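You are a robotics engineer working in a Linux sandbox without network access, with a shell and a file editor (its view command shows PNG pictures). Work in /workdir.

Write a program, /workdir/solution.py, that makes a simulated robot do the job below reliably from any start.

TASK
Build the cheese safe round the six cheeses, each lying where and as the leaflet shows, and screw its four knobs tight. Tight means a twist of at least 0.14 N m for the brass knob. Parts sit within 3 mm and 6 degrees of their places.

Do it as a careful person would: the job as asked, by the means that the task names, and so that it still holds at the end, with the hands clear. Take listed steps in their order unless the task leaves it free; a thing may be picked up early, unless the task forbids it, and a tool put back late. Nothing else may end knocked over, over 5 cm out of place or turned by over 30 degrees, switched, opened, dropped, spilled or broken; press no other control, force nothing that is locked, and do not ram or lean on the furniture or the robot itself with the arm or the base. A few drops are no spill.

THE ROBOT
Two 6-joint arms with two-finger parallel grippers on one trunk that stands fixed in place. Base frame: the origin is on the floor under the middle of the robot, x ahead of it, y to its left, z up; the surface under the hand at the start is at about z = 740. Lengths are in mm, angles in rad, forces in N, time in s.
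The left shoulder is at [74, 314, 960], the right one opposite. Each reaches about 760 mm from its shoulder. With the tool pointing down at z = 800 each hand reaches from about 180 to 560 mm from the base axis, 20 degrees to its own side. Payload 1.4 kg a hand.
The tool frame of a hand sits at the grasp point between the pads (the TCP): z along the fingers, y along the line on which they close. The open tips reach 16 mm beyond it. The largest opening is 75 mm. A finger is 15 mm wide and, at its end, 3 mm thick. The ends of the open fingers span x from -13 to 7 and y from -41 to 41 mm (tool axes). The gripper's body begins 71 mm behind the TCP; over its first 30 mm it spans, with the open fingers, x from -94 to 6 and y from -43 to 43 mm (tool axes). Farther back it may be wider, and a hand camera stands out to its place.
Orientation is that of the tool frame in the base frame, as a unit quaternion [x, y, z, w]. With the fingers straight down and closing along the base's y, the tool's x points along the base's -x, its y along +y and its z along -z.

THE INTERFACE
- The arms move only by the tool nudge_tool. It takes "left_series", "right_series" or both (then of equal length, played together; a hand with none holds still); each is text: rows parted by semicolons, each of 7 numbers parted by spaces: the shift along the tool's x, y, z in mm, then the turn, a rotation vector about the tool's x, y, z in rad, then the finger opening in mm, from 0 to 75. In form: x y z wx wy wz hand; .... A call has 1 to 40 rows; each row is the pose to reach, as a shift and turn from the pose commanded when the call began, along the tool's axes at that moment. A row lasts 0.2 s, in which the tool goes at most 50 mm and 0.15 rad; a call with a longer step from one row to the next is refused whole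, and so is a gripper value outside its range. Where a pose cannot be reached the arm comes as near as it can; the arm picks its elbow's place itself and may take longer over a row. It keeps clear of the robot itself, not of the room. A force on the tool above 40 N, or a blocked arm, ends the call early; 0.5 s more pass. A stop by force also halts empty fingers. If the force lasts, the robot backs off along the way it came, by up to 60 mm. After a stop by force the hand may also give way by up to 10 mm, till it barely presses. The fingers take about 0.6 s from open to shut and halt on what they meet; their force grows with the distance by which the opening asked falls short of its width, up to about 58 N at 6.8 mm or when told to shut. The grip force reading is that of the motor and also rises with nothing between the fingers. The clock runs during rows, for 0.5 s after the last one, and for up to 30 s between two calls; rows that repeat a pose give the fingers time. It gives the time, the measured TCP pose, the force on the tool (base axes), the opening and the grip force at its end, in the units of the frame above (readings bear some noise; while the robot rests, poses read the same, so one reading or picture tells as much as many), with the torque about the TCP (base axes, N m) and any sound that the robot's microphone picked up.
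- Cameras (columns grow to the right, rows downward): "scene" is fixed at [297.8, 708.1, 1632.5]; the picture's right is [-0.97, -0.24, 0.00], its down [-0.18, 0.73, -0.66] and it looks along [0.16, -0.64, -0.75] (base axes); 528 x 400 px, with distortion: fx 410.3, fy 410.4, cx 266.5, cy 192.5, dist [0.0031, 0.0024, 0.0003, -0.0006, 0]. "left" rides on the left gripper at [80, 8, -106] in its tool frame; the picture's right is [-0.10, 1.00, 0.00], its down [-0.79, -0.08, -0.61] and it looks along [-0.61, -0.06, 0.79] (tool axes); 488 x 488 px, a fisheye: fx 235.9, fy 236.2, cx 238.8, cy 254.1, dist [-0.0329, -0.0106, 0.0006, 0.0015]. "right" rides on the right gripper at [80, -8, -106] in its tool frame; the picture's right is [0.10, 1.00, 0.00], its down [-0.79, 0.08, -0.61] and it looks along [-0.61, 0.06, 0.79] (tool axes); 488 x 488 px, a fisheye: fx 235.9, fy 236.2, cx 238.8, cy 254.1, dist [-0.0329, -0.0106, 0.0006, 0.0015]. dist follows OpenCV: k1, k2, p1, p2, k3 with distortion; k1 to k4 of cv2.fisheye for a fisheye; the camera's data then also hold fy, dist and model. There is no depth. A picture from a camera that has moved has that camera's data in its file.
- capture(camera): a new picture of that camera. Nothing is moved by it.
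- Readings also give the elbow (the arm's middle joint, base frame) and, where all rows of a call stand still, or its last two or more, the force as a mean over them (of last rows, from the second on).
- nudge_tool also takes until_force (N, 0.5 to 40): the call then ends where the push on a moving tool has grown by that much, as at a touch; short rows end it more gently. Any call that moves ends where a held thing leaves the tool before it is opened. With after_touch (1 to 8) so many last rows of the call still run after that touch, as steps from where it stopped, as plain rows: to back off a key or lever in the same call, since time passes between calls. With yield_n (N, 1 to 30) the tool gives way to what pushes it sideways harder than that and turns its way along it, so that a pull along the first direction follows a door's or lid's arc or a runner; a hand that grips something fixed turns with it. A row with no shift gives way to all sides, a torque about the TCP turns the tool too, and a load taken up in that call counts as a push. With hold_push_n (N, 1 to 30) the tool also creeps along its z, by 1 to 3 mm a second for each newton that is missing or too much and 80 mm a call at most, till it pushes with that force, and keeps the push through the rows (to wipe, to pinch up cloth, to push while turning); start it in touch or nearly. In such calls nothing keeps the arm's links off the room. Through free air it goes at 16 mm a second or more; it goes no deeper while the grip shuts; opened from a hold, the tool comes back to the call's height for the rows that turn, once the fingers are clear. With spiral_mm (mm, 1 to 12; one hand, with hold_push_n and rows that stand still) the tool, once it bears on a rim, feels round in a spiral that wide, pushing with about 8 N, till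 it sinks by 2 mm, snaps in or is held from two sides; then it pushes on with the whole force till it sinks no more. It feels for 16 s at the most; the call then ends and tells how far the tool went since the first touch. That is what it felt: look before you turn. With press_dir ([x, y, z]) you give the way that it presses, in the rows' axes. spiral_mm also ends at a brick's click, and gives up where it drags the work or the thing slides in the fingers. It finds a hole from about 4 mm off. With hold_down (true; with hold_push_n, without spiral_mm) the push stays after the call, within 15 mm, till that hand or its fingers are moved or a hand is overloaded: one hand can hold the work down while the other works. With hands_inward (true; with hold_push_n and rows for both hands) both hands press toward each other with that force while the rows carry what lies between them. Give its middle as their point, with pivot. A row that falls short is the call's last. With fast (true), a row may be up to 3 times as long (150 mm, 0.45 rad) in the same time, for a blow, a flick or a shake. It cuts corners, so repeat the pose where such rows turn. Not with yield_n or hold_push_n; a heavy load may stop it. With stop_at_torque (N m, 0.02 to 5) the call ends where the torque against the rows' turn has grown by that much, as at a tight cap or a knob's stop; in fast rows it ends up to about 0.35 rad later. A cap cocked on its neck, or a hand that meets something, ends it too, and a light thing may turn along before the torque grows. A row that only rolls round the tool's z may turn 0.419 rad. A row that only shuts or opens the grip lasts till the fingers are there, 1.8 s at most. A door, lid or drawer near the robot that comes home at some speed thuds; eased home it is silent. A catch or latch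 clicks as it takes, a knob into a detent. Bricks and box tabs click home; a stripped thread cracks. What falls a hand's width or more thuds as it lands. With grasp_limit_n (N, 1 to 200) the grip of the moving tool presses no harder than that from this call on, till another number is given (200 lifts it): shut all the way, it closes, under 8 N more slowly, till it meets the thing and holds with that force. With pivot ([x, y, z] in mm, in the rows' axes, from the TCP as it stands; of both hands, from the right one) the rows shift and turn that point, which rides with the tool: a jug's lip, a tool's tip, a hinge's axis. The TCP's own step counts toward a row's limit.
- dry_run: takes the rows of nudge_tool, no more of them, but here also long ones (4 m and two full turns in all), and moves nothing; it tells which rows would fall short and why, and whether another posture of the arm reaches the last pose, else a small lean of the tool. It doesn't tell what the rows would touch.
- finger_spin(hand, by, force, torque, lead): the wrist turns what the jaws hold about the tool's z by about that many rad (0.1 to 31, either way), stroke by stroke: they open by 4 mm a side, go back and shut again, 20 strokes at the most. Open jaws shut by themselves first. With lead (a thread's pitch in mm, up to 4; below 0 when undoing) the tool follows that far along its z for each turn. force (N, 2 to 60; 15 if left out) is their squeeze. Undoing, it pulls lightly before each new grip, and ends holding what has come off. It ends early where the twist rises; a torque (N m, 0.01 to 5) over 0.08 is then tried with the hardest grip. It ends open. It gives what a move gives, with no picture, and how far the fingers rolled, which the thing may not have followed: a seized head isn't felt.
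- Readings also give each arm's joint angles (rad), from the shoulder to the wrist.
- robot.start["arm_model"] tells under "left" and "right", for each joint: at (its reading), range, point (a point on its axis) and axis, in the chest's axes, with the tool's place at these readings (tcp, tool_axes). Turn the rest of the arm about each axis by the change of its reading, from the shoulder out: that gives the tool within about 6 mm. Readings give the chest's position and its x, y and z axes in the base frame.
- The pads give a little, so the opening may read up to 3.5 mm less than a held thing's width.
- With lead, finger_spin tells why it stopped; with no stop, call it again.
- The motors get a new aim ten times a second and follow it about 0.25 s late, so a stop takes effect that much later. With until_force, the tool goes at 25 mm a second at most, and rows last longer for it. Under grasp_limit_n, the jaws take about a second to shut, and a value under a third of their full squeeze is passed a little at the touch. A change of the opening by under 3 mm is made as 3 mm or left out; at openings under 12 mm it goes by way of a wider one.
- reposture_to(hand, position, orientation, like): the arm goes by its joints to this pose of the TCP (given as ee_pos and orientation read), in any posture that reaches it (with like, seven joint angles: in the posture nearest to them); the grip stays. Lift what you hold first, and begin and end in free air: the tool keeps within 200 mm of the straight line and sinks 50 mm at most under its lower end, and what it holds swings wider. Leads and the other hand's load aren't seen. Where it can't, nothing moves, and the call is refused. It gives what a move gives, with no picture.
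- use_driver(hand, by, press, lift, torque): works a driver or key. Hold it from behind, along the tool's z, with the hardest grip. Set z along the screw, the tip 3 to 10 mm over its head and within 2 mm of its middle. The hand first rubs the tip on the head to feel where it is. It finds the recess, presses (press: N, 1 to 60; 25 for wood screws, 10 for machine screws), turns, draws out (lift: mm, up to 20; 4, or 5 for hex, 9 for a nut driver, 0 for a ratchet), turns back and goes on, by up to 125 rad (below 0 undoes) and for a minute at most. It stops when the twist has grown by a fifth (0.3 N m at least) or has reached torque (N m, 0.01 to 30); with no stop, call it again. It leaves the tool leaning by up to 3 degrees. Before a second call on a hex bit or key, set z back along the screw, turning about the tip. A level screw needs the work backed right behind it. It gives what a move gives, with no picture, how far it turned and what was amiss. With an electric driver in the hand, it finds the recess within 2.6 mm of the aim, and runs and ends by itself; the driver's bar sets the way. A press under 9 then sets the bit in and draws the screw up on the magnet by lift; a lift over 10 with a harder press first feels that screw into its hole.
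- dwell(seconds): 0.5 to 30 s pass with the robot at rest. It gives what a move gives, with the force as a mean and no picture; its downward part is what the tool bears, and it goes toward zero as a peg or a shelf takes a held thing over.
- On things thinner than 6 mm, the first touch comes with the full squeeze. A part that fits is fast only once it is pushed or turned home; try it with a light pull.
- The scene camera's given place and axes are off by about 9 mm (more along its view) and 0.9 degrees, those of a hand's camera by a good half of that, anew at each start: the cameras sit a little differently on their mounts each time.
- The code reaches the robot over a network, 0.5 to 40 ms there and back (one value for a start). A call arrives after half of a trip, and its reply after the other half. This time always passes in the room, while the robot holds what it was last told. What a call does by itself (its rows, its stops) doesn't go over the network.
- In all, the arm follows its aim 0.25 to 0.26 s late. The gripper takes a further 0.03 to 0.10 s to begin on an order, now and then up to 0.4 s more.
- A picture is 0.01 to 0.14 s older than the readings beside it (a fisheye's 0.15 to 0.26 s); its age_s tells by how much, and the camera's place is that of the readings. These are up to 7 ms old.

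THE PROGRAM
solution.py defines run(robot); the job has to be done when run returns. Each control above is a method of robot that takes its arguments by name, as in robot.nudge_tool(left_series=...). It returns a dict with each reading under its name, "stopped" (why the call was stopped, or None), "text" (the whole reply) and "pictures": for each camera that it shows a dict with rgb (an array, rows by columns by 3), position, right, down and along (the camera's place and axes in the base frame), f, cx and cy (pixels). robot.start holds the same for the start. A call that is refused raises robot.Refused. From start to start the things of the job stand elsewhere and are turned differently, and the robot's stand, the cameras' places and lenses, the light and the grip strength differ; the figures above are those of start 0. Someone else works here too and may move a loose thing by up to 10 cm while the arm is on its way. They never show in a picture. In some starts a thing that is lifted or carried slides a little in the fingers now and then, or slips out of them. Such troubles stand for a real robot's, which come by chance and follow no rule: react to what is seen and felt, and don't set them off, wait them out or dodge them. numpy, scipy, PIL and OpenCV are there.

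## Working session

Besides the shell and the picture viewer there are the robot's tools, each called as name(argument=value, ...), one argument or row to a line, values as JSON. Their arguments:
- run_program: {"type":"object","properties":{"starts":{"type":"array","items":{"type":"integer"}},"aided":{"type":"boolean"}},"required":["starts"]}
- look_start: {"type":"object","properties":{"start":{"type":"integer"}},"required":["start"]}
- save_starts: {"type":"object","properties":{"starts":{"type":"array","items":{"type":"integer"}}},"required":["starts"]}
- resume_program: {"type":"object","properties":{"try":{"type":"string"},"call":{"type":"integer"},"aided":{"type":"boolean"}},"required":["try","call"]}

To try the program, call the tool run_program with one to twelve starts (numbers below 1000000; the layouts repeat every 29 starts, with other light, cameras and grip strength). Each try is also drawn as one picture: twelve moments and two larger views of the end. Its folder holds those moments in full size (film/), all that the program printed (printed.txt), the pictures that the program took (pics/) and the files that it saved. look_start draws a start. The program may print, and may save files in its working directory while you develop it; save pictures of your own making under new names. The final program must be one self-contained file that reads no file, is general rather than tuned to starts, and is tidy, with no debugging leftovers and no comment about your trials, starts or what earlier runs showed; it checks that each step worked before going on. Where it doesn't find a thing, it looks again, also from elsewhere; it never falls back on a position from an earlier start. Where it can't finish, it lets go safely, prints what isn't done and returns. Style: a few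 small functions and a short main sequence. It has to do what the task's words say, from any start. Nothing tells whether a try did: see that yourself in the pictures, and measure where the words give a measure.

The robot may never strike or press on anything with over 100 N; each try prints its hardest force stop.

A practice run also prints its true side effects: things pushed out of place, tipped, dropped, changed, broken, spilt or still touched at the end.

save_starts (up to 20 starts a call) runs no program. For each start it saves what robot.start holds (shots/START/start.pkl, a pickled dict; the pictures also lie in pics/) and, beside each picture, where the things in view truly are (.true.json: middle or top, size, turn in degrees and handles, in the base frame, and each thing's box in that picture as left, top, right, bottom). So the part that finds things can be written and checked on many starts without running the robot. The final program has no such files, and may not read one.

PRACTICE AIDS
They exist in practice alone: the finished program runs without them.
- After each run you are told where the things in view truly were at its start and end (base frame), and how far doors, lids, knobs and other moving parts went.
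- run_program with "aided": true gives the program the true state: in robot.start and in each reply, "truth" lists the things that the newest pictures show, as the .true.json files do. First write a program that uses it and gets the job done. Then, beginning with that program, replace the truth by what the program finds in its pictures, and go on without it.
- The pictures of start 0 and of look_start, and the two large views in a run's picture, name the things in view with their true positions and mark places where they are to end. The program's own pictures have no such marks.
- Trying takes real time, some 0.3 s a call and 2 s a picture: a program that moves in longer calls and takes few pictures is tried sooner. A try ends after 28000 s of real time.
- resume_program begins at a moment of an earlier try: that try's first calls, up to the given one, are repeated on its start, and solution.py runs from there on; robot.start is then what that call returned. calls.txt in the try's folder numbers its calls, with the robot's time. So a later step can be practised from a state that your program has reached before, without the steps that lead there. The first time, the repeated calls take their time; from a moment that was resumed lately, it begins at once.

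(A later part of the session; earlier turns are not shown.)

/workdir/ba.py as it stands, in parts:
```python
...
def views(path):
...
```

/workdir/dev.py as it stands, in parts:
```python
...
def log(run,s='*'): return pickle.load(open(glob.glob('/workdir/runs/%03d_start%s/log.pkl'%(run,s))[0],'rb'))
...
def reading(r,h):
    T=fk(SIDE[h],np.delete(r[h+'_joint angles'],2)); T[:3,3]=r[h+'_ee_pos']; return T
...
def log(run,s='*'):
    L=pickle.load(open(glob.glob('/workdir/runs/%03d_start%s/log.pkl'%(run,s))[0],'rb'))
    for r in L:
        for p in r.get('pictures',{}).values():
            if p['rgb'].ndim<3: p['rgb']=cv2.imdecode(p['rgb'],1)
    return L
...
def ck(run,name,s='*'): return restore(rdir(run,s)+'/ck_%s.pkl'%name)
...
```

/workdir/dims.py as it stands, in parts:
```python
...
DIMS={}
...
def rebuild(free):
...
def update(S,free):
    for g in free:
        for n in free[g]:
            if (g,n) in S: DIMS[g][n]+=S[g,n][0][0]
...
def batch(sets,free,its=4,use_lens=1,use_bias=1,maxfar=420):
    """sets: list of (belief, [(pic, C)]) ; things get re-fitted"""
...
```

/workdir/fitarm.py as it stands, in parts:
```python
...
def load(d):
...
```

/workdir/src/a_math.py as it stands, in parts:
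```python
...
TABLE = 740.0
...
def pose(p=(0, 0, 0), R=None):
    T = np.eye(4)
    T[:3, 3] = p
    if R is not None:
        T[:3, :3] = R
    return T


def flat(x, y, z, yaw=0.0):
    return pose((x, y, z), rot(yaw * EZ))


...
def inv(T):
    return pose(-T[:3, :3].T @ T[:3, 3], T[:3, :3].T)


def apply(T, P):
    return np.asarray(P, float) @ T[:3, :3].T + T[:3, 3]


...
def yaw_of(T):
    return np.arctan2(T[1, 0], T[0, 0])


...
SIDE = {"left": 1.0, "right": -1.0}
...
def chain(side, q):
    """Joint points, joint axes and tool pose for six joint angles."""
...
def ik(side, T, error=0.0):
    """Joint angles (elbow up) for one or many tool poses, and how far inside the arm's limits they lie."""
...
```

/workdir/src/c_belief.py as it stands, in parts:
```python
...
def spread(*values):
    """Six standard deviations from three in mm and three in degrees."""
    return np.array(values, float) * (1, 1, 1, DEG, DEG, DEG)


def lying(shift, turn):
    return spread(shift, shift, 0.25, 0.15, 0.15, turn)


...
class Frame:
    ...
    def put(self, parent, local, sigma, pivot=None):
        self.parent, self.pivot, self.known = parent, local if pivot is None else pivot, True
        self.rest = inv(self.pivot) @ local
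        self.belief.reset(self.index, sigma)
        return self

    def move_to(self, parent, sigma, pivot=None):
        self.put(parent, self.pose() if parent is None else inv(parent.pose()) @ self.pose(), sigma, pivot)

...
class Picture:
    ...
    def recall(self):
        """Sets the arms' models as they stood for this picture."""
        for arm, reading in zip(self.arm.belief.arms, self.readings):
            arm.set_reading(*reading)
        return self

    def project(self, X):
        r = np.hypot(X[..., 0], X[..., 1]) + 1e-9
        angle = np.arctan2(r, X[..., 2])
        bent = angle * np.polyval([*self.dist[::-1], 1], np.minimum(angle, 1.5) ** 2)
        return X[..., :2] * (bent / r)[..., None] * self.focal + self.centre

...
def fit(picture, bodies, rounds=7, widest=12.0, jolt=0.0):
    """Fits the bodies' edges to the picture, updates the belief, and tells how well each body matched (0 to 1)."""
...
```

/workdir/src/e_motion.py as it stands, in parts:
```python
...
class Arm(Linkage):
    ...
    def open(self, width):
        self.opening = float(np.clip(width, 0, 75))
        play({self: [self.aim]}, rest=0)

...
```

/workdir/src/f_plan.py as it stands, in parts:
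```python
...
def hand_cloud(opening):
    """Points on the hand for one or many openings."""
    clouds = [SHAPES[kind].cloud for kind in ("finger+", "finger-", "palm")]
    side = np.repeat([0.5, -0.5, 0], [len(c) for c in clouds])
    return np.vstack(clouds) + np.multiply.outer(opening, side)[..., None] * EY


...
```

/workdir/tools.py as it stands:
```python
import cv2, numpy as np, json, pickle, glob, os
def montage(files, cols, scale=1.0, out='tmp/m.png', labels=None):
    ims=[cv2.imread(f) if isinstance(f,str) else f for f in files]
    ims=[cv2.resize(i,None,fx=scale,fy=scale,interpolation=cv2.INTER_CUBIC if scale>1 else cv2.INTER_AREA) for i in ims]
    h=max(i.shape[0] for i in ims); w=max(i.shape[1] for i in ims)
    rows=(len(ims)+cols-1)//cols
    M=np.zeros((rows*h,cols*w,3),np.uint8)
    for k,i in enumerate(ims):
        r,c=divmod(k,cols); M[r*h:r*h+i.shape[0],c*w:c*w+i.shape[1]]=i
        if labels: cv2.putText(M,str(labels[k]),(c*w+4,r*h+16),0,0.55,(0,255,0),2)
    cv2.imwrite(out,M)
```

```bash
cd /workdir && export OMP_NUM_THREADS=1 && for s in 11 2 17 4; do echo == $s; grep -v "\] post \[\|\] short \[\|\] long \[" runs/020_start$s/notes.txt | cut -c14-200 | sed 's/np.float64//; s/\(0\.[0-9][0-9]\)[0-9]*/\1/g' | tr '\n' ';'; echo; done; cat > z.py <<'E'
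from dev import *
import re
R=[x for s in (11,2,17,4) for x in pickle.load(open('runs/020_start%d/dry.pkl'%s,'rb'))]
print(set(re.sub(r'[-0-9.]+','#',x[2])[:150] for x in R))
for side,T,t in R:
    P=apply(T,hand_cloud(75.)); q=ik(side,T)[0]; pts=chain(side,q)[0]
    lowx=P[P[:,2]<905]; 
    if 'body' in t or P[:,0].min()<110: print('%2d'%side,'BODY' if 'body' in t else '    ',T[:3,3].round(),'minx',P[P[:,0].argmin()].round(),'q',q[:2],'wrist',pts[4].round(),re.findall(r'short by ([0-9.]+)',t)) if 'body' in t and np.random.rand()<.5 else None
E
python z.py | head -50
```

```text
== 11
[0.9  0.86 0.87 0.86 0.86 0.79];[0.9  0.88 0.87 0.87 0.84 0.79];[0.89 0.86 0.88 0.85 0.85 0.78];base [549.4 -47.4 739.9   0.    0.   89.8];roof [ 536.7 -312.5  740.1   -0.     0.1    0.7];shelf [ 318.9 -366.2  740.    -0.    -0.    94.6];post rack [359.7 313.5 740.    0.    0.  101.6];panel rack [515.  314.5 740.   -0.    0.  -88.3];pyramid [386.4 168.  739.9  -0.1  -0.    8.5];white [679.7 140.4 740.   -0.   -0.1   8.1];yellow [376.2  51.9 739.8   0.   -0.   -0.3];heart [ 385.7 -174.9  740.    -0.    -0.    17.6];log [259.2 406.5 739.8  -0.    0.   27.2];square [394.1 -58.2 739.6  -0.    0.  -23.4];knob [352.2 459.5 740.2   0.    0.    1.2];knob [529.1 149.9 740.2  -0.    0.    1.8];knob [325.4 -72.4 740.3   0.    0.   -3.1];knob [256.   87.5 740.2  -0.1   0.    5.8];CHECKPOINT survey;shelf ((0.58), 435);pyramid ((0.50), 109);pyramid ((0.60), 107);white ((0.61), 70);yellow ((0.70), 68);yellow ((0.72), 68);heart ((0.77), 64);log ((0.58), 80);log ((0.70), 80);square ((0.70), 85);square ((0.68), 85);knob ((0.51), 35);knob ((0.49), 36);knob ((0.50), 36);knob ((0.49), 36);post ((0.76), 87);post ((0.72), 124);post ((0.77), 91);post ((0.70), 124);short ((0.74), 76);short ((0.62), 76);roof ((0.82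), 221);roof ((0.71), 238);shelf ((0.80), 444);shelf ((0.79), 410);pyramid ((0.49), 94);pyramid ((0.25), 94);yellow ((0.70), 68);yellow ((0.68), 68);heart ((0.77), 72);heart ((0.86), 64);square ((0.72), 85);square ((0.80), 85);knob ((0.62), 40);knob ((0.51), 36);knob ((0.48), 36);post ((0.74), 119);post ((0.77), 120);CHECKPOINT close;real time 328.74 cpu 35.13;
== 2
[0.89 0.84 0.89 0.83 0.87 0.83];[0.85 0.84 0.84 0.86 0.8  0.69];[0.87 0.84 0.9  0.83 0.86 0.82];base [ 485.5 -132.4  739.9   -0.     0.1   94.2];roof [ 488.2 -431.   740.1    0.     0.1   92.2];shelf [ 299.7 -459.7  740.1   -0.     0.    86.6];post rack [343.  253.1 739.9   0.    0.1  80.1];panel rack [509.  142.9 739.7  -0.   -0.1 -72.9];pyramid [ 332.8 -151.9  740.     0.     0.1   85.3];white [306.4  16.  739.8   0.   -0.    0.5];yellow [288.5 -65.  739.8   0.   -0.    2.2];heart [ 333.9 -297.3  740.    -0.    -0.   167.4];log [236.6 391.3 739.8  -0.   -0.   53. ];square [ 254.8 -241.   739.8   -0.    -0.    92.9];knob [365.7  61.1 740.2   0.    0.1   6.7];knob [261.  168.9 740.2  -0.    0.   -2.3];knob [265.2  85.3 740.2  -0.    0.    9. ];knob [513.1 350.6 740.3  -0.    0.1  -1.8];CHECKPOINT survey;pyramid ((0.45), 101);pyramid ((0.35), 88);white ((0.69), 71);white ((0.81), 74);yellow ((0.70), 65);yellow ((0.66), 68);log ((0.81), 80);log ((0.63), 80);square ((0.80), 85);knob ((0.50), 37);knob ((0.46), 36);knob ((0.50), 36);knob ((0.55), 36);post ((0.76), 84);post ((0.75), 125);post ((0.76), 76);post ((0.78), 125);short ((0.65), 72);short ((0.69), 126);roof ((0.82), 290);roof ((0.72), 230);shelf ((0.74), 448);shelf ((0.79), 387);pyramid ((0.62), 101);pyramid ((0.58), 104);white ((0.73), 72);white ((0.84), 74);yellow ((0.78), 68);yellow ((0.68), 68);heart ((0.85), 64);heart ((0.83), 72);square ((0.76), 83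);!! None ["right hand out of reach, approached as far as the arm can: row 15 (row 15: the arm would meet the robot's body; short by 2.0 mm and 0.10 rad)"];the right arm was stopped on its way;knob ((0.03), 36);knob ((0.60), 36);knob ((0.57), 37);post ((0.71), 122);no free path for the right arm;short ((0.67), 78);short ((0.84), 71);CHECKPOINT close;real time 314.63 cpu 34.76;
== 17
[0.87 0.85 0.86 0.82 0.85 0.78];[0.89 0.84 0.88 0.85 0.82 0.75];[0.86 0.86 0.88 0.81 0.83 0.78];base [531.3 -31.9 740.1   0.    0.2  88. ];roof [ 514.7 -298.5  740.1    0.1    0.1   92.3];shelf [ 328.1 -318.5  740.    -0.    -0.    98.5];post rack [371.7 335.  740.   -0.    0.1  90.4];panel rack [536.9 261.7 739.9  -0.1  -0.1 -92. ];pyramid [ 327.4 -155.4  740.1   -0.    -0.2   25.7];white [275.3 280.5 740.    0.   -0.   -3.8];yellow [264.4  51.  739.9   0.   -0.   -0.4];heart [ 320.4  -62.1  739.9    0.1   -0.1 -179.9];log [696.2  98.1 739.9   0.    0.1 133.7];square [406.9 160.1 739.7  -0.   -0.   76.8];knob [383.2 496.  740.3  -0.    0.   -3. ];knob [394.1 565.9 740.    0.   -0.    1.6];knob [353.7 566.3 740.    0.   -0.    2. ];knob [426.1 307.4 740.1   0.   -0.   -0.2];CHECKPOINT survey;pyramid ((0.72), 101);pyramid ((0.40), 101);white ((0.77), 74);!! None ["left hand out of reach, approached as far as the arm can: row 18 (row 18: the arm would meet the robot's body; short by 2.0 mm and 0.12 rad)"];the left arm was stopped on its way;!! None ["left hand out of reach, approached as far as the arm can: row 1 (row 1: the arm would meet the robot's body; short by 9.0 mm and 0.0 rad)"];the left arm was stopped on its way;!! None ["left hand out of reach, approached as far as the arm can: row 1 (row 1: the arm would meet the robot's body; short by 9.0 mm and 0.01 rad)"];the left arm was stopped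 on its way;!! None ["left hand out of reach, approached as far as the arm can: row 1 (row 1: the arm would meet the robot's body; short by 9.0 mm and 0.0 rad)"];the left arm was stopped on its way;!! None ["left hand out of reach, approached as far as the arm can: row 1 (row 1: the arm would meet the robot's body; short by 8.0 mm and 0.0 rad)"];the left arm was stopped on its way;!! None ["left hand out of reach, approached as far as the arm can: row 1 (row 1: the arm would meet the robot's body; short by 9.0 mm and 0.0 rad)"];the left arm was stopped on its way;!! None ["left hand out of reach, approached as far as the arm can: row 1 (row 1: the arm would meet the robot's body; short by 8.0 mm and 0.0 rad)"];the left arm was stopped on its way;!! None ["left hand out of reach, approached as far as the arm can: row 1 (row 1: the arm would meet the robot's body; short by 9.0 mm and 0.0 rad)"];the left arm was stopped on its way;knob ((0.58), 22);post ((0.76), 82);post ((0.69), 121);post ((0.70), 86);post ((0.75), 124);short ((0.61), 76);short ((0.56), 78);roof ((0.79), 293);roof ((0.83), 227);shelf ((0.81), 432);shelf ((0.72), 427);pyramid ((0.66), 101);pyramid ((0.65), 101);white ((0.67), 71);yellow ((0.66), 65);yellow ((0.57), 68);heart ((0.05), 64);heart ((0.04), 79);square ((0.70), 86);square ((0.64), 99);post ((0.74), 118);short ((0.74), 89);CHECKPOINT close;real time 263.04 cpu 31.37;
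== 4
[0.91 0.87 0.89 0.85 0.86 0.83];[0.91 0.88 0.88 0.87 0.77 0.64];[0.9  0.87 0.9  0.85 0.84 0.82];base [533.9 -66.  740.1  -0.1  -0.2  78.8];roof [ 465.1 -411.1  740.1    0.    -0.   102.3];shelf [ 267.1 -499.8  740.1    0.     0.    95. ];post rack [316.8 207.  739.8  -0.   -0.   94.1];panel rack [483.2 210.1 739.9   0.1  -0.1 -87.8];pyramid [ 301.  -183.8  740.     0.    -0.1   83.4];white [ 222.5 -122.1  739.9   -0.     0.1   -5.2];yellow [ 228.2 -304.5  739.9    0.     0.     1.1];heart [227.1  48.  739.9   0.   -0.   86.3];log [444.6 420.8 739.9   0.    0.1 142.2];square [351.  -98.7 739.6  -0.   -0.   12. ];knob [285.3  39.3 740.3  -0.    0.   -1.8];knob [276.5  -8.4 740.2  -0.    0.1  -5.7];knob [251.5 129.  740.2  -0.    0.    0.3];knob [219.4 263.2 740.2   0.1  -0.    5.7];CHECKPOINT survey;pyramid ((0.56), 101);pyramid ((0.63), 101);!! None ["left hand out of reach, approached as far as the arm can: row 17 (row 17: the arm would meet the robot's body; short by 15.0 mm and 0.0 rad)"];the left arm was stopped on its way;white ((0.55), 73);!! None ["left hand out of reach, approached as far as the arm can: row 16 (row 16: the arm would meet the robot's body; short by 6.0 mm and 0.03 rad)"];the left arm was stopped on its way;heart ((0.52), 86);log ((0.09), 80);square ((0.68), 85);square ((0.75), 85);knob ((0.47), 36);knob ((0.49), 37);knob ((0.50), 36);knob ((0.65), 36);post ((0.77), 84);post ((0.77), 127);post ((0.75), 83);post ((0.71), 128);short ((0.72), 75);short ((0.64), 74);roof ((0.78), 288);roof ((0.80), 207);shelf ((0.73), 418);pyramid ((0.67), 107);pyramid ((0.56), 107);!! None ["right hand out of reach, approached as far as the arm can: row 8 (row 8: the arm would meet the robot's body; short by 9.0 mm and 0.01 rad)"];the right arm was stopped on its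 way;!! None ["right hand out of reach, approached as far as the arm can: row 3 (row 3: the arm would meet the robot's body; short by 5.0 mm and 0.07 rad)"];the right arm was stopped on its way;!! None ["right hand out of reach, approached as far as the arm can: row 32 (row 32: the arm would meet the robot's body; short by 3.0 mm and 0.0 rad)"];the right arm was stopped on its way;!! None ["right hand out of reach, approached as far as the arm can: row 16 (row 16: the arm would meet the robot's body; short by 2.0 mm and 0.07 rad)"];the right arm was stopped on its way;!! None ["right hand out of reach, approached as far as the arm can: row 2 (row 2: the arm would meet the robot's body; short by 5.0 mm and 0.07 rad)"];the right arm was stopped on its way;square ((0.77), 83);square ((0.69), 83);knob ((0.55), 36);knob ((0.47), 36);knob ((0.42), 35);knob ((0.71), 38);post ((0.74), 120);post ((0.68), 124);short ((0.70), 81);CHECKPOINT close;real time 292.13 cpu 32.66;
{"right hand would fall short: row # (row #: the arm would meet the robot's body; short by # mm and # rad; no clear posture reaches the last pose from h", 'right hand would fall short: row # (row #: joint # at its end (# is at the shoulder); short by # mm and # rad; no clear posture reaches the last pose ', 'every row is in reach', "left hand would fall short: row # (row #: the arm would meet the robot's body; short by # mm and # rad; no clear posture reaches the last pose from he", 'left hand would fall short: row # (row #: joint # at its end (# is at the shoulder); short by # mm and # rad; another posture of the arm reaches the l', "left hand would fall short: row # (row #: the arm would meet the robot's body; short by # mm and # rad; another posture of the arm reaches the last po", 'right hand would fall short: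 row # (row #: joint # at its end (# is at the shoulder); short by # mm and # rad; another posture of the arm reaches the ', 'left hand would fall short: row # (row #: joint # at its end (# is at the shoulder); short by # mm and # rad; no clear posture reaches the last pose f', "right hand would fall short: row # (row #: the arm would meet the robot's body; short by # mm and # rad; another posture of the arm reaches the last p"}
 1 BODY [172. 188. 818.] minx [ 69. 197. 935.] q [0.65 0.02] wrist [225. 176. 981.] ['177.0']
 1 BODY [197.  97. 906.] minx [119. 244. 958.] q [ 0.92 -0.44] wrist [ 176.  148. 1069.] ['149.0']
 1 BODY [ 236. -103.  798.] minx [117.   0. 875.] q [1.18 0.62] wrist [216. -81. 968.] ['7.0']
-1 BODY [213.  39. 799.] minx [124.  76. 873.] q [1.21 0.63] wrist [198.  68. 968.] ['48.0']
-1 BODY [ 173. -373.  771.] minx [ 101. -439.  892.] q [-0.16  0.05] wrist [ 212. -324.  931.] ['57.0']
-1 BODY [ 208. -188.  786.] minx [ 123. -292.  899.] q [0.67 0.01] wrist [ 215. -178.  958.] ['24.0']
-1 BODY [ 175. -257.  821.] minx [  52. -317.  929.] q [ 0.37 -0.48] wrist [ 181. -253.  992.] ['97.0']
-1 BODY [170.  90. 845.] minx [ 51.  64. 970.] q [1.24 0.65] wrist [ 198.  100. 1014.] ['42.0']
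 1 BODY [285. 385. 829.] minx [112. 398. 850.] q [-0.53 -0.33] wrist [202. 384. 979.] ['14.0']
 1 BODY [193. -65. 789.] minx [ 128. -115.  880.] q [1.21 0.54] wrist [193. -53. 961.] ['104.0']
 1 BODY [253.  59. 795.] minx [103. 119. 861.] q [0.96 0.2 ] wrist [216.  78. 962.] ['28.0']
 1 BODY [203. 251. 812.] minx [116. 384. 885.] q [ 0.15 -0.47] wrist [187. 281. 981.] ['25.0']
 1 BODY [303. 113. 790.] minx [144. 103. 860.] q [0.75 0.27] wrist [268. 108. 958.] ['16.0']
 1 BODY [193. 119. 797.] minx [ 34. 107. 868.] q [1.09 0.03] wrist [158. 113. 966.] ['254.0']
-1 BODY [ 219. -262.  805.] minx [  82. -207.  898.] q [ 0.28 -0.28] wrist [ 209. -257.  976.] ['137.0']
-1 BODY [ 195. -222.  846.] minx [ 121. -240.  900.] q [ 0.24 -0.66] wrist [ 176. -272. 1010.] ['6.0']
-1 BODY [230.  72. 775.] minx [131. 102. 839.] q [1.25 0.86] wrist [199. 116. 938.] ['82.0']
 1 BODY [ 189. -113.  836.] minx [ 105. -112.  926.] q [1.24 0.68] wrist [ 198. -107. 1008.] ['51.0']
 1 BODY [242. 277. 779.] minx [139. 175. 875.] q [ 0.16 -0.02] wrist [238. 272. 950.] ['8.0']
 1 BODY [ 242. -193.  762.] minx [140. -66. 826.] q [1.24 0.92] wrist [ 218. -157.  928.] ['128.0']
 1 BODY [207.  12. 808.] minx [116. 112. 919.] q [1.1  0.38] wrist [213.   3. 980.] ['10.0']
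 1 BODY [181.  70. 929.] minx [ 35. 160. 964.] q [ 1.24 -0.43] wrist [ 124.  112. 1086.] ['195.0']
 1 BODY [191. 311. 859.] minx [ 24. 324. 909.] q [-0.14 -1.13] wrist [ 134.  310. 1022.] ['98.0']
-1 BODY [227. -32. 776.] minx [151.  11. 860.] q [1.03 0.43] wrist [225. -26. 948.] ['12.0']
-1 BODY [ 212. -233.  767.] minx [ 149. -272.  824.] q [ 0.15 -0.01] wrist [ 211. -277.  934.] ['30.0']
-1 BODY [ 252. -299.  805.] minx [ 101. -376.  850.] q [-0.22 -0.35] wrist [ 199. -332.  966.] ['23.0']
-1 BODY [ 174. -407.  761.] minx [  53. -325.  858.] q [-0.76 -0.07] wrist [ 168. -402.  933.] ['61.0']
-1 BODY [ 176. -404.  895.] minx [ 101. -376.  943.] q [-0.36 -0.89] wrist [ 154. -335. 1051.] ['58.0']
-1 BODY [ 204. -193.  841.] minx [  51. -265.  885.] q [ 0.7  -0.75] wrist [ 150. -224. 1001.] ['161.0']
-1 BODY [221. 103. 778.] minx [ 58.  94. 841.] q [1.29 0.75] wrist [177. 105. 944.] ['80.0']
 1 BODY [194. 215. 804.] minx [ 39. 198. 882.] q [ 0.71 -0.36] wrist [167. 209. 974.] ['192.0']
 1 BODY [209. 277. 781.] minx [138. 260. 839.] q [ 0.4  -0.07] wrist [198. 241. 949.] ['43.0']
 1 BODY [ 220. -166.  837.] minx [132. -16. 854.] q [1.26 0.52] wrist [183. -87. 986.] ['28.0']
 1 BODY [176.  97. 900.] minx [101. 126. 946.] q [ 0.95 -0.63] wrist [ 150.  173. 1052.] ['173.0']
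 1 BODY [183. 395. 797.] minx [ 34. 447. 872.] q [-0.85 -0.26] wrist [155. 408. 967.] ['35.0']
 1 BODY [188. 248. 928.] minx [ 26. 201. 974.] q [ 0.81 -0.79] wrist [ 131.  225. 1089.] ['105.0']
 1 BODY [179. 337. 764.] minx [113. 371. 860.] q [-0.04 -0.1 ] wrist [182. 305. 933.] ['84.0']
 1 BODY [ 172. -136.  865.] minx [ 104. -213.  930.] q [1.35 1.06] wrist [ 169. -187. 1029.] ['47.0']
 1 BODY [179. 186. 812.] minx [116. 192. 881.] q [ 0.91 -0.05] wrist [181. 146. 980.] ['69.0']
 1 BODY [175. 282. 792.] minx [102. 326. 879.] q [ 0.16 -0.3 ] wrist [175. 281. 964.] ['77.0']
-1 BODY [ 170. -121.  873.] minx [103. -63. 956.] q [ 1.05 -0.17] wrist [ 170. -111. 1045.] ['4.0']
-1 BODY [ 233. -122.  829.] minx [ 131. -259.  862.] q [ 0.71 -0.28] wrist [ 195. -183.  985.] ['154.0']
-1 BODY [198. 180. 774.] minx [115. 236. 895.] q [1.18 0.98] wrist [242. 139. 936.] ['4.0']
-1 BODY [ 211. -290.  800.] minx [ 142. -303.  861.] q [-0.09 -0.26] wrist [ 204. -313.  970.] ['18.0']
-1 BODY [ 171. -249.  919.] minx [  15. -226.  994.] q [ 0.63 -0.82] wrist [ 141. -241. 1088.] ['111.0']
```

```bash
cd /workdir && export OMP_NUM_THREADS=1 && cat > z.py <<'E'
from dev import *
import re
R=[x for s in (11,2,17,4) for x in pickle.load(open('runs/020_start%d/dry.pkl'%s,'rb'))]
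ok=[(s,T) for s,T,t in R if 'every row' in t]; bad=[(s,T) for s,T,t in R if 'body' in t and 'no clear' in t]
# stops seen in real moves
edge=[]
for s in (11,2,17,4):
    for r in pickle.load(open('runs/020_start%d/log.pkl'%s,'rb')):
        if r['call']=='nudge_tool':
            h='left' if 'left_series' in r['args'] else 'right'
            (edge if 'body' in r['text'] else ok).append((SIDE[h],reading(r,h)))
print(len(ok),len(bad),len(edge))
def feats(s,T):
    P=apply(T,[(95,0,-122),(-44,0,-166),(-44,0,-85),(0,0,0)]); pts=chain(s,ik(s,T)[0])[0]
    return np.vstack([P,pts[3]])
def dist(P,X=130,Z=900,Y=400): return np.linalg.norm(np.maximum(np.stack([P[...,0]-X,P[...,2]-Z,np.abs(P[...,1])-Y],-1),0),axis=-1)
O,B,E=[np.array([feats(*x) for x in g]) for g in (ok,bad,edge)]
for e in E[::2]: print(e.round().tolist())
for k,n in enumerate(('cam','wrist','palm','tcp','j4')):
    P=O[:,k]; P=P[np.abs(P[:,1])<380]
    print(n,[(z,int(P[(P[:,2]>z)&(P[:,2]<z+25),0].min(initial=999))) for z in range(800,1100,25)])
P=O[:,0]; print(P[(P[:,0]<150)&(P[:,2]<920)].round())
E
python z.py
```

```text
569 85 16
[[124.0, -313.0, 937.0], [245.0, -253.0, 990.0], [247.0, -243.0, 910.0], [210.0, -254.0, 822.0], [242.0, -253.0, 1065.0]]
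[[132.0, 304.0, 947.0], [269.0, 285.0, 993.0], [270.0, 281.0, 912.0], [227.0, 283.0, 826.0], [268.0, 286.0, 1067.0]]
[[132.0, 304.0, 947.0], [269.0, 285.0, 993.0], [270.0, 281.0, 912.0], [227.0, 283.0, 826.0], [268.0, 286.0, 1067.0]]
[[132.0, 304.0, 947.0], [269.0, 285.0, 993.0], [270.0, 281.0, 912.0], [227.0, 283.0, 826.0], [268.0, 286.0, 1067.0]]
[[132.0, 305.0, 947.0], [269.0, 286.0, 993.0], [270.0, 282.0, 912.0], [227.0, 284.0, 826.0], [268.0, 286.0, 1067.0]]
[[221.0, -105.0, 863.0], [217.0, -193.0, 979.0], [224.0, -239.0, 913.0], [232.0, -252.0, 818.0], [204.0, -152.0, 1040.0]]
[[188.0, -234.0, 916.0], [223.0, -114.0, 992.0], [229.0, -96.0, 913.0], [223.0, -118.0, 820.0], [212.0, -126.0, 1065.0]]
[[101.0, -233.0, 983.0], [226.0, -281.0, 1041.0], [230.0, -293.0, 961.0], [193.0, -289.0, 872.0], [224.0, -281.0, 1115.0]]
cam [(800, 180), (825, 183), (850, 151), (875, 62), (900, 73), (925, 81), (950, 66), (975, 71), (1000, 79), (1025, 112), (1050, 186), (1075, 227)]
wrist [(800, 999), (825, 999), (850, 999), (875, 999), (900, 334), (925, 220), (950, 198), (975, 186), (1000, 140), (1025, 147), (1050, 152), (1075, 141)]
palm [(800, 999), (825, 249), (850, 228), (875, 211), (900, 207), (925, 185), (950, 150), (975, 171), (1000, 174), (1025, 313), (1050, 999), (1075, 367)]
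tcp [(800, 195), (825, 211), (850, 183), (875, 172), (900, 172), (925, 172), (950, 999), (975, 340), (1000, 330), (1025, 999), (1050, 419), (1075, 419)]
j4 [(800, 999), (825, 999), (850, 999), (875, 999), (900, 999), (925, 999), (950, 999), (975, 243), (1000, 202), (1025, 181), (1050, 184), (1075, 134)]
[[ 113.   69.  900.]
 [ 144. -110.  907.]
 [ 146. -148.  915.]
 [ 148. -172.  880.]
 [ 138.   65.  887.]
 [ 138.  530.  918.]
 [  89.   75.  905.]
 [  82.  -78.  886.]
 [ 126.  -19.  891.]
 [  93.  -69.  898.]
 [ 125. -170.  914.]
 [  62.  -59.  899.]
 [ 138.  309.  883.]
 [  93.  -80.  876.]
 [  73.  120.  918.]
 [ 145.  -24.  887.]
 [ 113.   -3.  920.]
 [  95.  -42.  894.]]
```

```bash
cd /workdir && export OMP_NUM_THREADS=1 && cat >> z.py <<'E'
print('----')
def allowed(s,T,X,Z,Rr,W,J):
    P=apply(T,hand_cloud(75.)); q=ik(s,T)[0]; w=apply(T,(-44,0,-166.3))
    a=not((P[:,0]<X)&(P[:,2]<Z)&(np.abs(P[:,1])<450)).any(); b=np.hypot(P[:,0]-65,np.abs(P[:,1])-300).min()>Rr
    return a and b and np.hypot(max(w[0]-130,0),max(w[2]-900,0))>W and q[0]<J
for par in ((135,905,0,0,9),(150,915,85,105,1.15),(150,915,85,95,1.15),(150,915,75,105,1.2),(160,915,85,105,1.15),(140,915,75,95,1.2)):
    print(par,'ok kept',np.mean([allowed(*x,*par) for x in ok]).round(2),'bad passed',sum(allowed(*x,*par) for x in bad),'edge',sum(allowed(*x,*par) for x in edge))
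for x in bad+edge:
    if allowed(*x,150,915,85,105,1.15): print(x[0],feats(*x).round().tolist(),ik(*x)[0])
E
python z.py | sed -n '/----/,$p'
```

```text
----
(135, 905, 0, 0, 9) ok kept 0.95 bad passed 21 edge 16
(150, 915, 85, 105, 1.15) ok kept 0.82 bad passed 1 edge 3
(150, 915, 85, 95, 1.15) ok kept 0.83 bad passed 1 edge 3
(150, 915, 75, 105, 1.2) ok kept 0.85 bad passed 1 edge 4
(160, 915, 85, 105, 1.15) ok kept 0.78 bad passed 0 edge 2
(140, 915, 75, 95, 1.2) ok kept 0.88 bad passed 5 edge 4
-1.0 [[258.0, -147.0, 874.0], [225.0, -26.0, 947.0], [221.0, -9.0, 868.0], [227.0, -32.0, 776.0], [220.0, -35.0, 1021.0]] [ 1.03  0.43  2.16  0.39  1.41 -0.8 ]
-1.0 [[198.0, -230.0, 907.0], [226.0, -109.0, 982.0], [232.0, -91.0, 904.0], [228.0, -113.0, 811.0], [216.0, -121.0, 1055.0]] [ 0.85  0.11  2.43  0.38  1.48 -0.47]
-1.0 [[188.0, -234.0, 916.0], [223.0, -114.0, 992.0], [229.0, -96.0, 913.0], [223.0, -118.0, 820.0], [212.0, -126.0, 1065.0]] [ 0.85  0.06  2.44  0.43  1.48 -0.43]
-1.0 [[213.0, -157.0, 901.0], [223.0, -274.0, 987.0], [227.0, -300.0, 910.0], [227.0, -285.0, 816.0], [223.0, -274.0, 1062.0]] [ 0.16 -0.2   2.68  0.66  1.9   1.63]
```

```bash
cd /workdir && export OMP_NUM_THREADS=1 && cat > z.py <<'E'
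from dev import *
ims={}
for s in (11,2,17,4):
    job=ck(20,'close',s)
    for p in job.pictures:
        p.recall(); tip=p.arm.pose()[:3,3]
        t=min([t for t in job.things if 'rack' not in t.kind and t.kind!='base'],key=lambda t:np.linalg.norm(apply(t.pose(),(0,0,t.shape.high[2]))-tip))
        uv=p.project(apply(inv(p.arm.camera.pose())@t.pose(),t.shape.points)); c=(uv.min(0)+uv.max(0))/2; r=int(min(243,(uv.max(0)-uv.min(0)).max()/2+8)); c=np.clip(c,r,488-r).astype(int)
        im=(255*(p.raw[c[1]-r:c[1]+r,c[0]-r:c[0]+r,::-1]/255.)**.7).astype(np.uint8)
        ims.setdefault(t.kind,[]).append(cv2.resize(im,(600,600),interpolation=cv2.INTER_CUBIC)[::-1,::-1])
pickle.dump(ims,open('tmp/ims.pkl','wb'))
montage([ims[k][i] for k in ('knob','white','square','pyramid','heart','log') for i in (0,3,len(ims[k])//2,len(ims[k])-2)],6,.45)
E
python z.py
```

```text
(no output)
```

View /workdir/tmp/m.png

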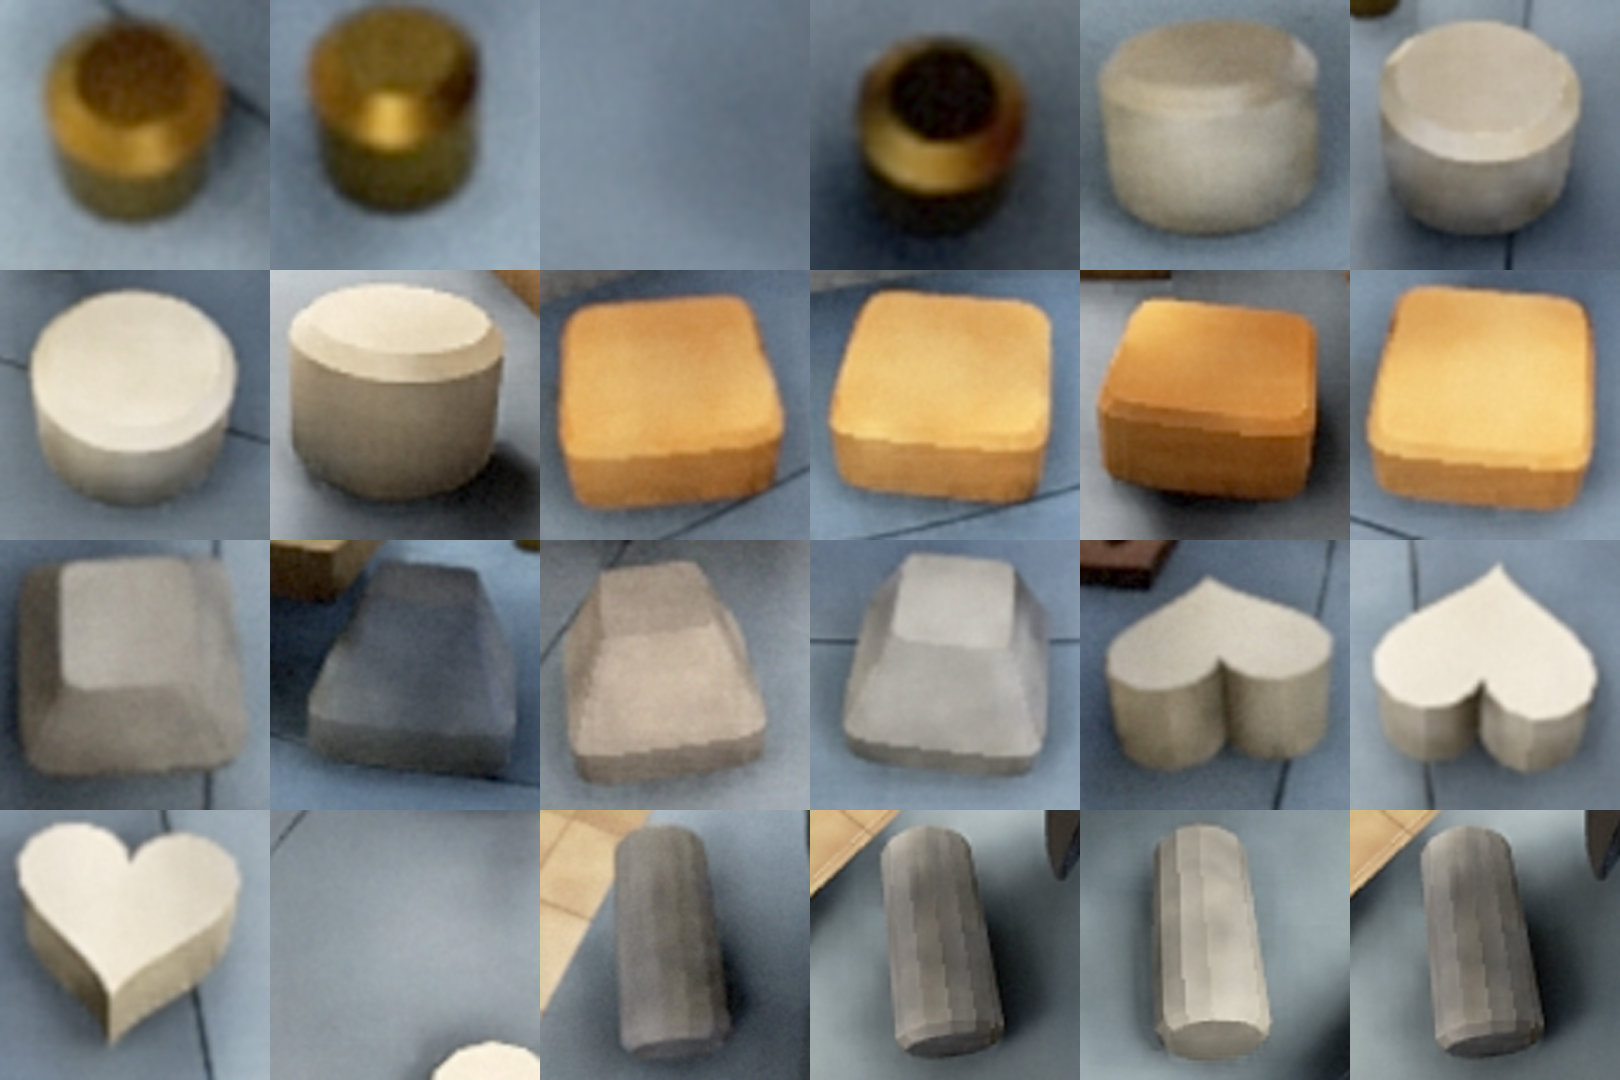

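```bash
cd /workdir && export OMP_NUM_THREADS=1 && cat > z.py <<'E'
from dims import *
DIMS['pyramid'].update(skirt=9,r=4); DIMS['white'].update(bevel=4,drop=4,foot=2); DIMS['yellow'].update(bevel=4,drop=4,foot=2)
DIMS['log'].update(mid=13.2)
free={'pyramid':['skirt','r','top','half'],'white':['bevel','drop','foot','r'],'yellow':['bevel','drop','foot','r'],'knob':['r','height','bevel','drop','foot'],
 'square':['half','r','height','bevel'],'heart':['half','long'],'log':['r','half','bevel','mid'],'post':['groove','floor','stud','tip'],'panel':['bar','thick','stile'],
 'shelf':['slat','thick','rail','drop','leg'],'roof':['thick','hole','handle','bevel'],'post rack':['half','half_y','top'],'panel rack':['half','half_y','top','slot','wide'],'base':['socket','mat','pitch']}
rebuild(free); sets=[]
for s in (11,2,17,4):
    job=ck(20,'close',s); b=job.belief; views=[]
    for t in job.things:
        if (s,t.kind) in ((17,'heart'),(4,'log')): t.known=False
    for p in job.pictures:
        p.recall(); sc=fit(p,[t for t in job.things if t.known and np.linalg.norm(t.pose()[:3,3]-p.arm.pose()[:3,3])<250]+p.arm.parts); views.append([p,p.arm.camera.pose()])
    for t in job.things:
        if t.known: t.move_to(None,np.ones(6)) if t.kind not in('post','short','long') else 0
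    for t in job.things:
        if t.known:
            T=t.pose(); t.sig=lying(3,3) if t.kind not in('post','short','long') else spread(2,2,.5,.7,.7,3)
            t.put(None,T if t.kind in('post','short','long') else flat(*T[:2,3],TABLE,yaw_of(T)),np.ones(6))
    sets.append((b,views))
batch(sets,free,its=5,maxfar=260)
E
time python z.py
```

```text
0 shelf 0.70/1.06 base 0.78/0.90 post rack 0.55/1.34 panel rack 0.54/1.13 pyramid 0.64/1.15 yellow 0.66/1.10 post 0.59/1.19 knob 0.58/1.59 short 0.62/1.31 long 0.59/1.43 white 0.65/1.09 square 0.68/1.20 heart 0.64/1.19 log 0.62/1.35 roof 0.74/0.93
1 shelf 0.74/0.58 base 0.83/0.46 post rack 0.63/0.71 panel rack 0.59/0.72 pyramid 0.69/0.67 yellow 0.71/0.57 post 0.65/0.70 knob 0.65/1.07 short 0.69/0.77 long 0.66/0.76 white 0.71/0.60 square 0.74/0.63 heart 0.70/0.62 log 0.68/0.66 roof 0.80/0.39
2 shelf 0.76/0.42 base 0.83/0.37 post rack 0.61/0.51 panel rack 0.59/0.55 pyramid 0.67/0.50 yellow 0.72/0.36 post 0.65/0.48 knob 0.74/0.53 short 0.68/0.52 long 0.63/0.56 white 0.71/0.39 square 0.74/0.41 heart 0.70/0.42 log 0.66/0.47 roof 0.80/0.29
3 shelf 0.77/0.38 base 0.83/0.36 post rack 0.63/0.50 panel rack 0.61/0.57 pyramid 0.68/0.47 yellow 0.73/0.32 post 0.66/0.45 knob 0.78/0.39 short 0.66/0.51 long 0.69/0.44 white 0.72/0.36 square 0.75/0.37 heart 0.72/0.38 log 0.67/0.43 roof 0.80/0.28
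4 shelf 0.76/0.38 base 0.83/0.35 post rack 0.65/0.48 panel rack 0.64/0.48 pyramid 0.69/0.47 yellow 0.73/0.31 post 0.67/0.45 knob 0.78/0.37 short 0.70/0.51 long 0.70/0.41 white 0.73/0.35 square 0.75/0.37 heart 0.72/0.37 log 0.67/0.42 roof 0.80/0.27
pyramid skirt=13.31(0.16), r=4.67(0.12), top=12.02(0.03), half=22.58(0.03)
white bevel=3.81(0.22), drop=3.95(0.16), foot=3.10(0.21), r=22.93(0.03)
yellow bevel=3.99(0.21), drop=4.03(0.17), foot=3.12(0.20), r=22.99(0.03)
knob r=11.00(0.02), height=22.11(0.34), bevel=4.11(0.39), drop=4.09(0.33), foot=-0.22(1.00)
square half=22.93(0.03), r=6.47(0.13), height=24.73(0.25), bevel=3.08(0.14)
heart half=24.66(0.05), long=44.81(0.11)
log r=15.91(0.08), half=36.18(0.14), bevel=2.18(0.16), mid=13.39(0.33)
post groove=4.91(0.04), floor=6.76(0.06), stud=2.83(0.03), tip=21.94(0.08)
panel bar=12.96(0.19), thick=3.94(0.04), stile=14.32(0.35)
shelf slat=6.72(0.01), thick=11.78(0.09), rail=9.35(0.06), drop=11.17(0.12), leg=10.19(0.08)
roof thick=10.27(0.20), hole=4.51(0.06), handle=11.79(0.05), bevel=2.61(0.22)
post rack half=100.35(0.13), half_y=27.80(0.07), top=21.94(0.10)
panel rack half=102.27(0.68), half_y=75.81(0.13), top=19.91(0.28), slot=94.76(0.69), wide=4.95(0.07)
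base socket=8.85(0.04), mat=24.90(0.03), pitch=52.28(0.06)
bias (array([0.14]), array([0.01]))
{('l', 0, 1.0): array([-0.  ,  2.15, -0.78, -0.01]), ('l', 0, -1.0): array([-0.04,  0.76, -0.58, -0.07]), ('l', 1, 1.0): array([ 0.07,  0.53, -0.88, -0.08]), ('l', 1, -1.0): array([-0.06, -0.3 , -0.9 , -0.04]), ('l', 2, 1.0): array([ 0.02,  1.22, -0.13, -0.08]), ('l', 2, -1.0): array([ 0.11, -0.16, -0.95, -0.12]), ('l', 3, 1.0): array([-0.06,  1.51, -0.16,  0.05]), ('l', 3, -1.0): array([-0.  ,  1.11, -0.21,  0.  ])}
real	0m28.767s
user	0m28.321s
sys	0m0.440s
```

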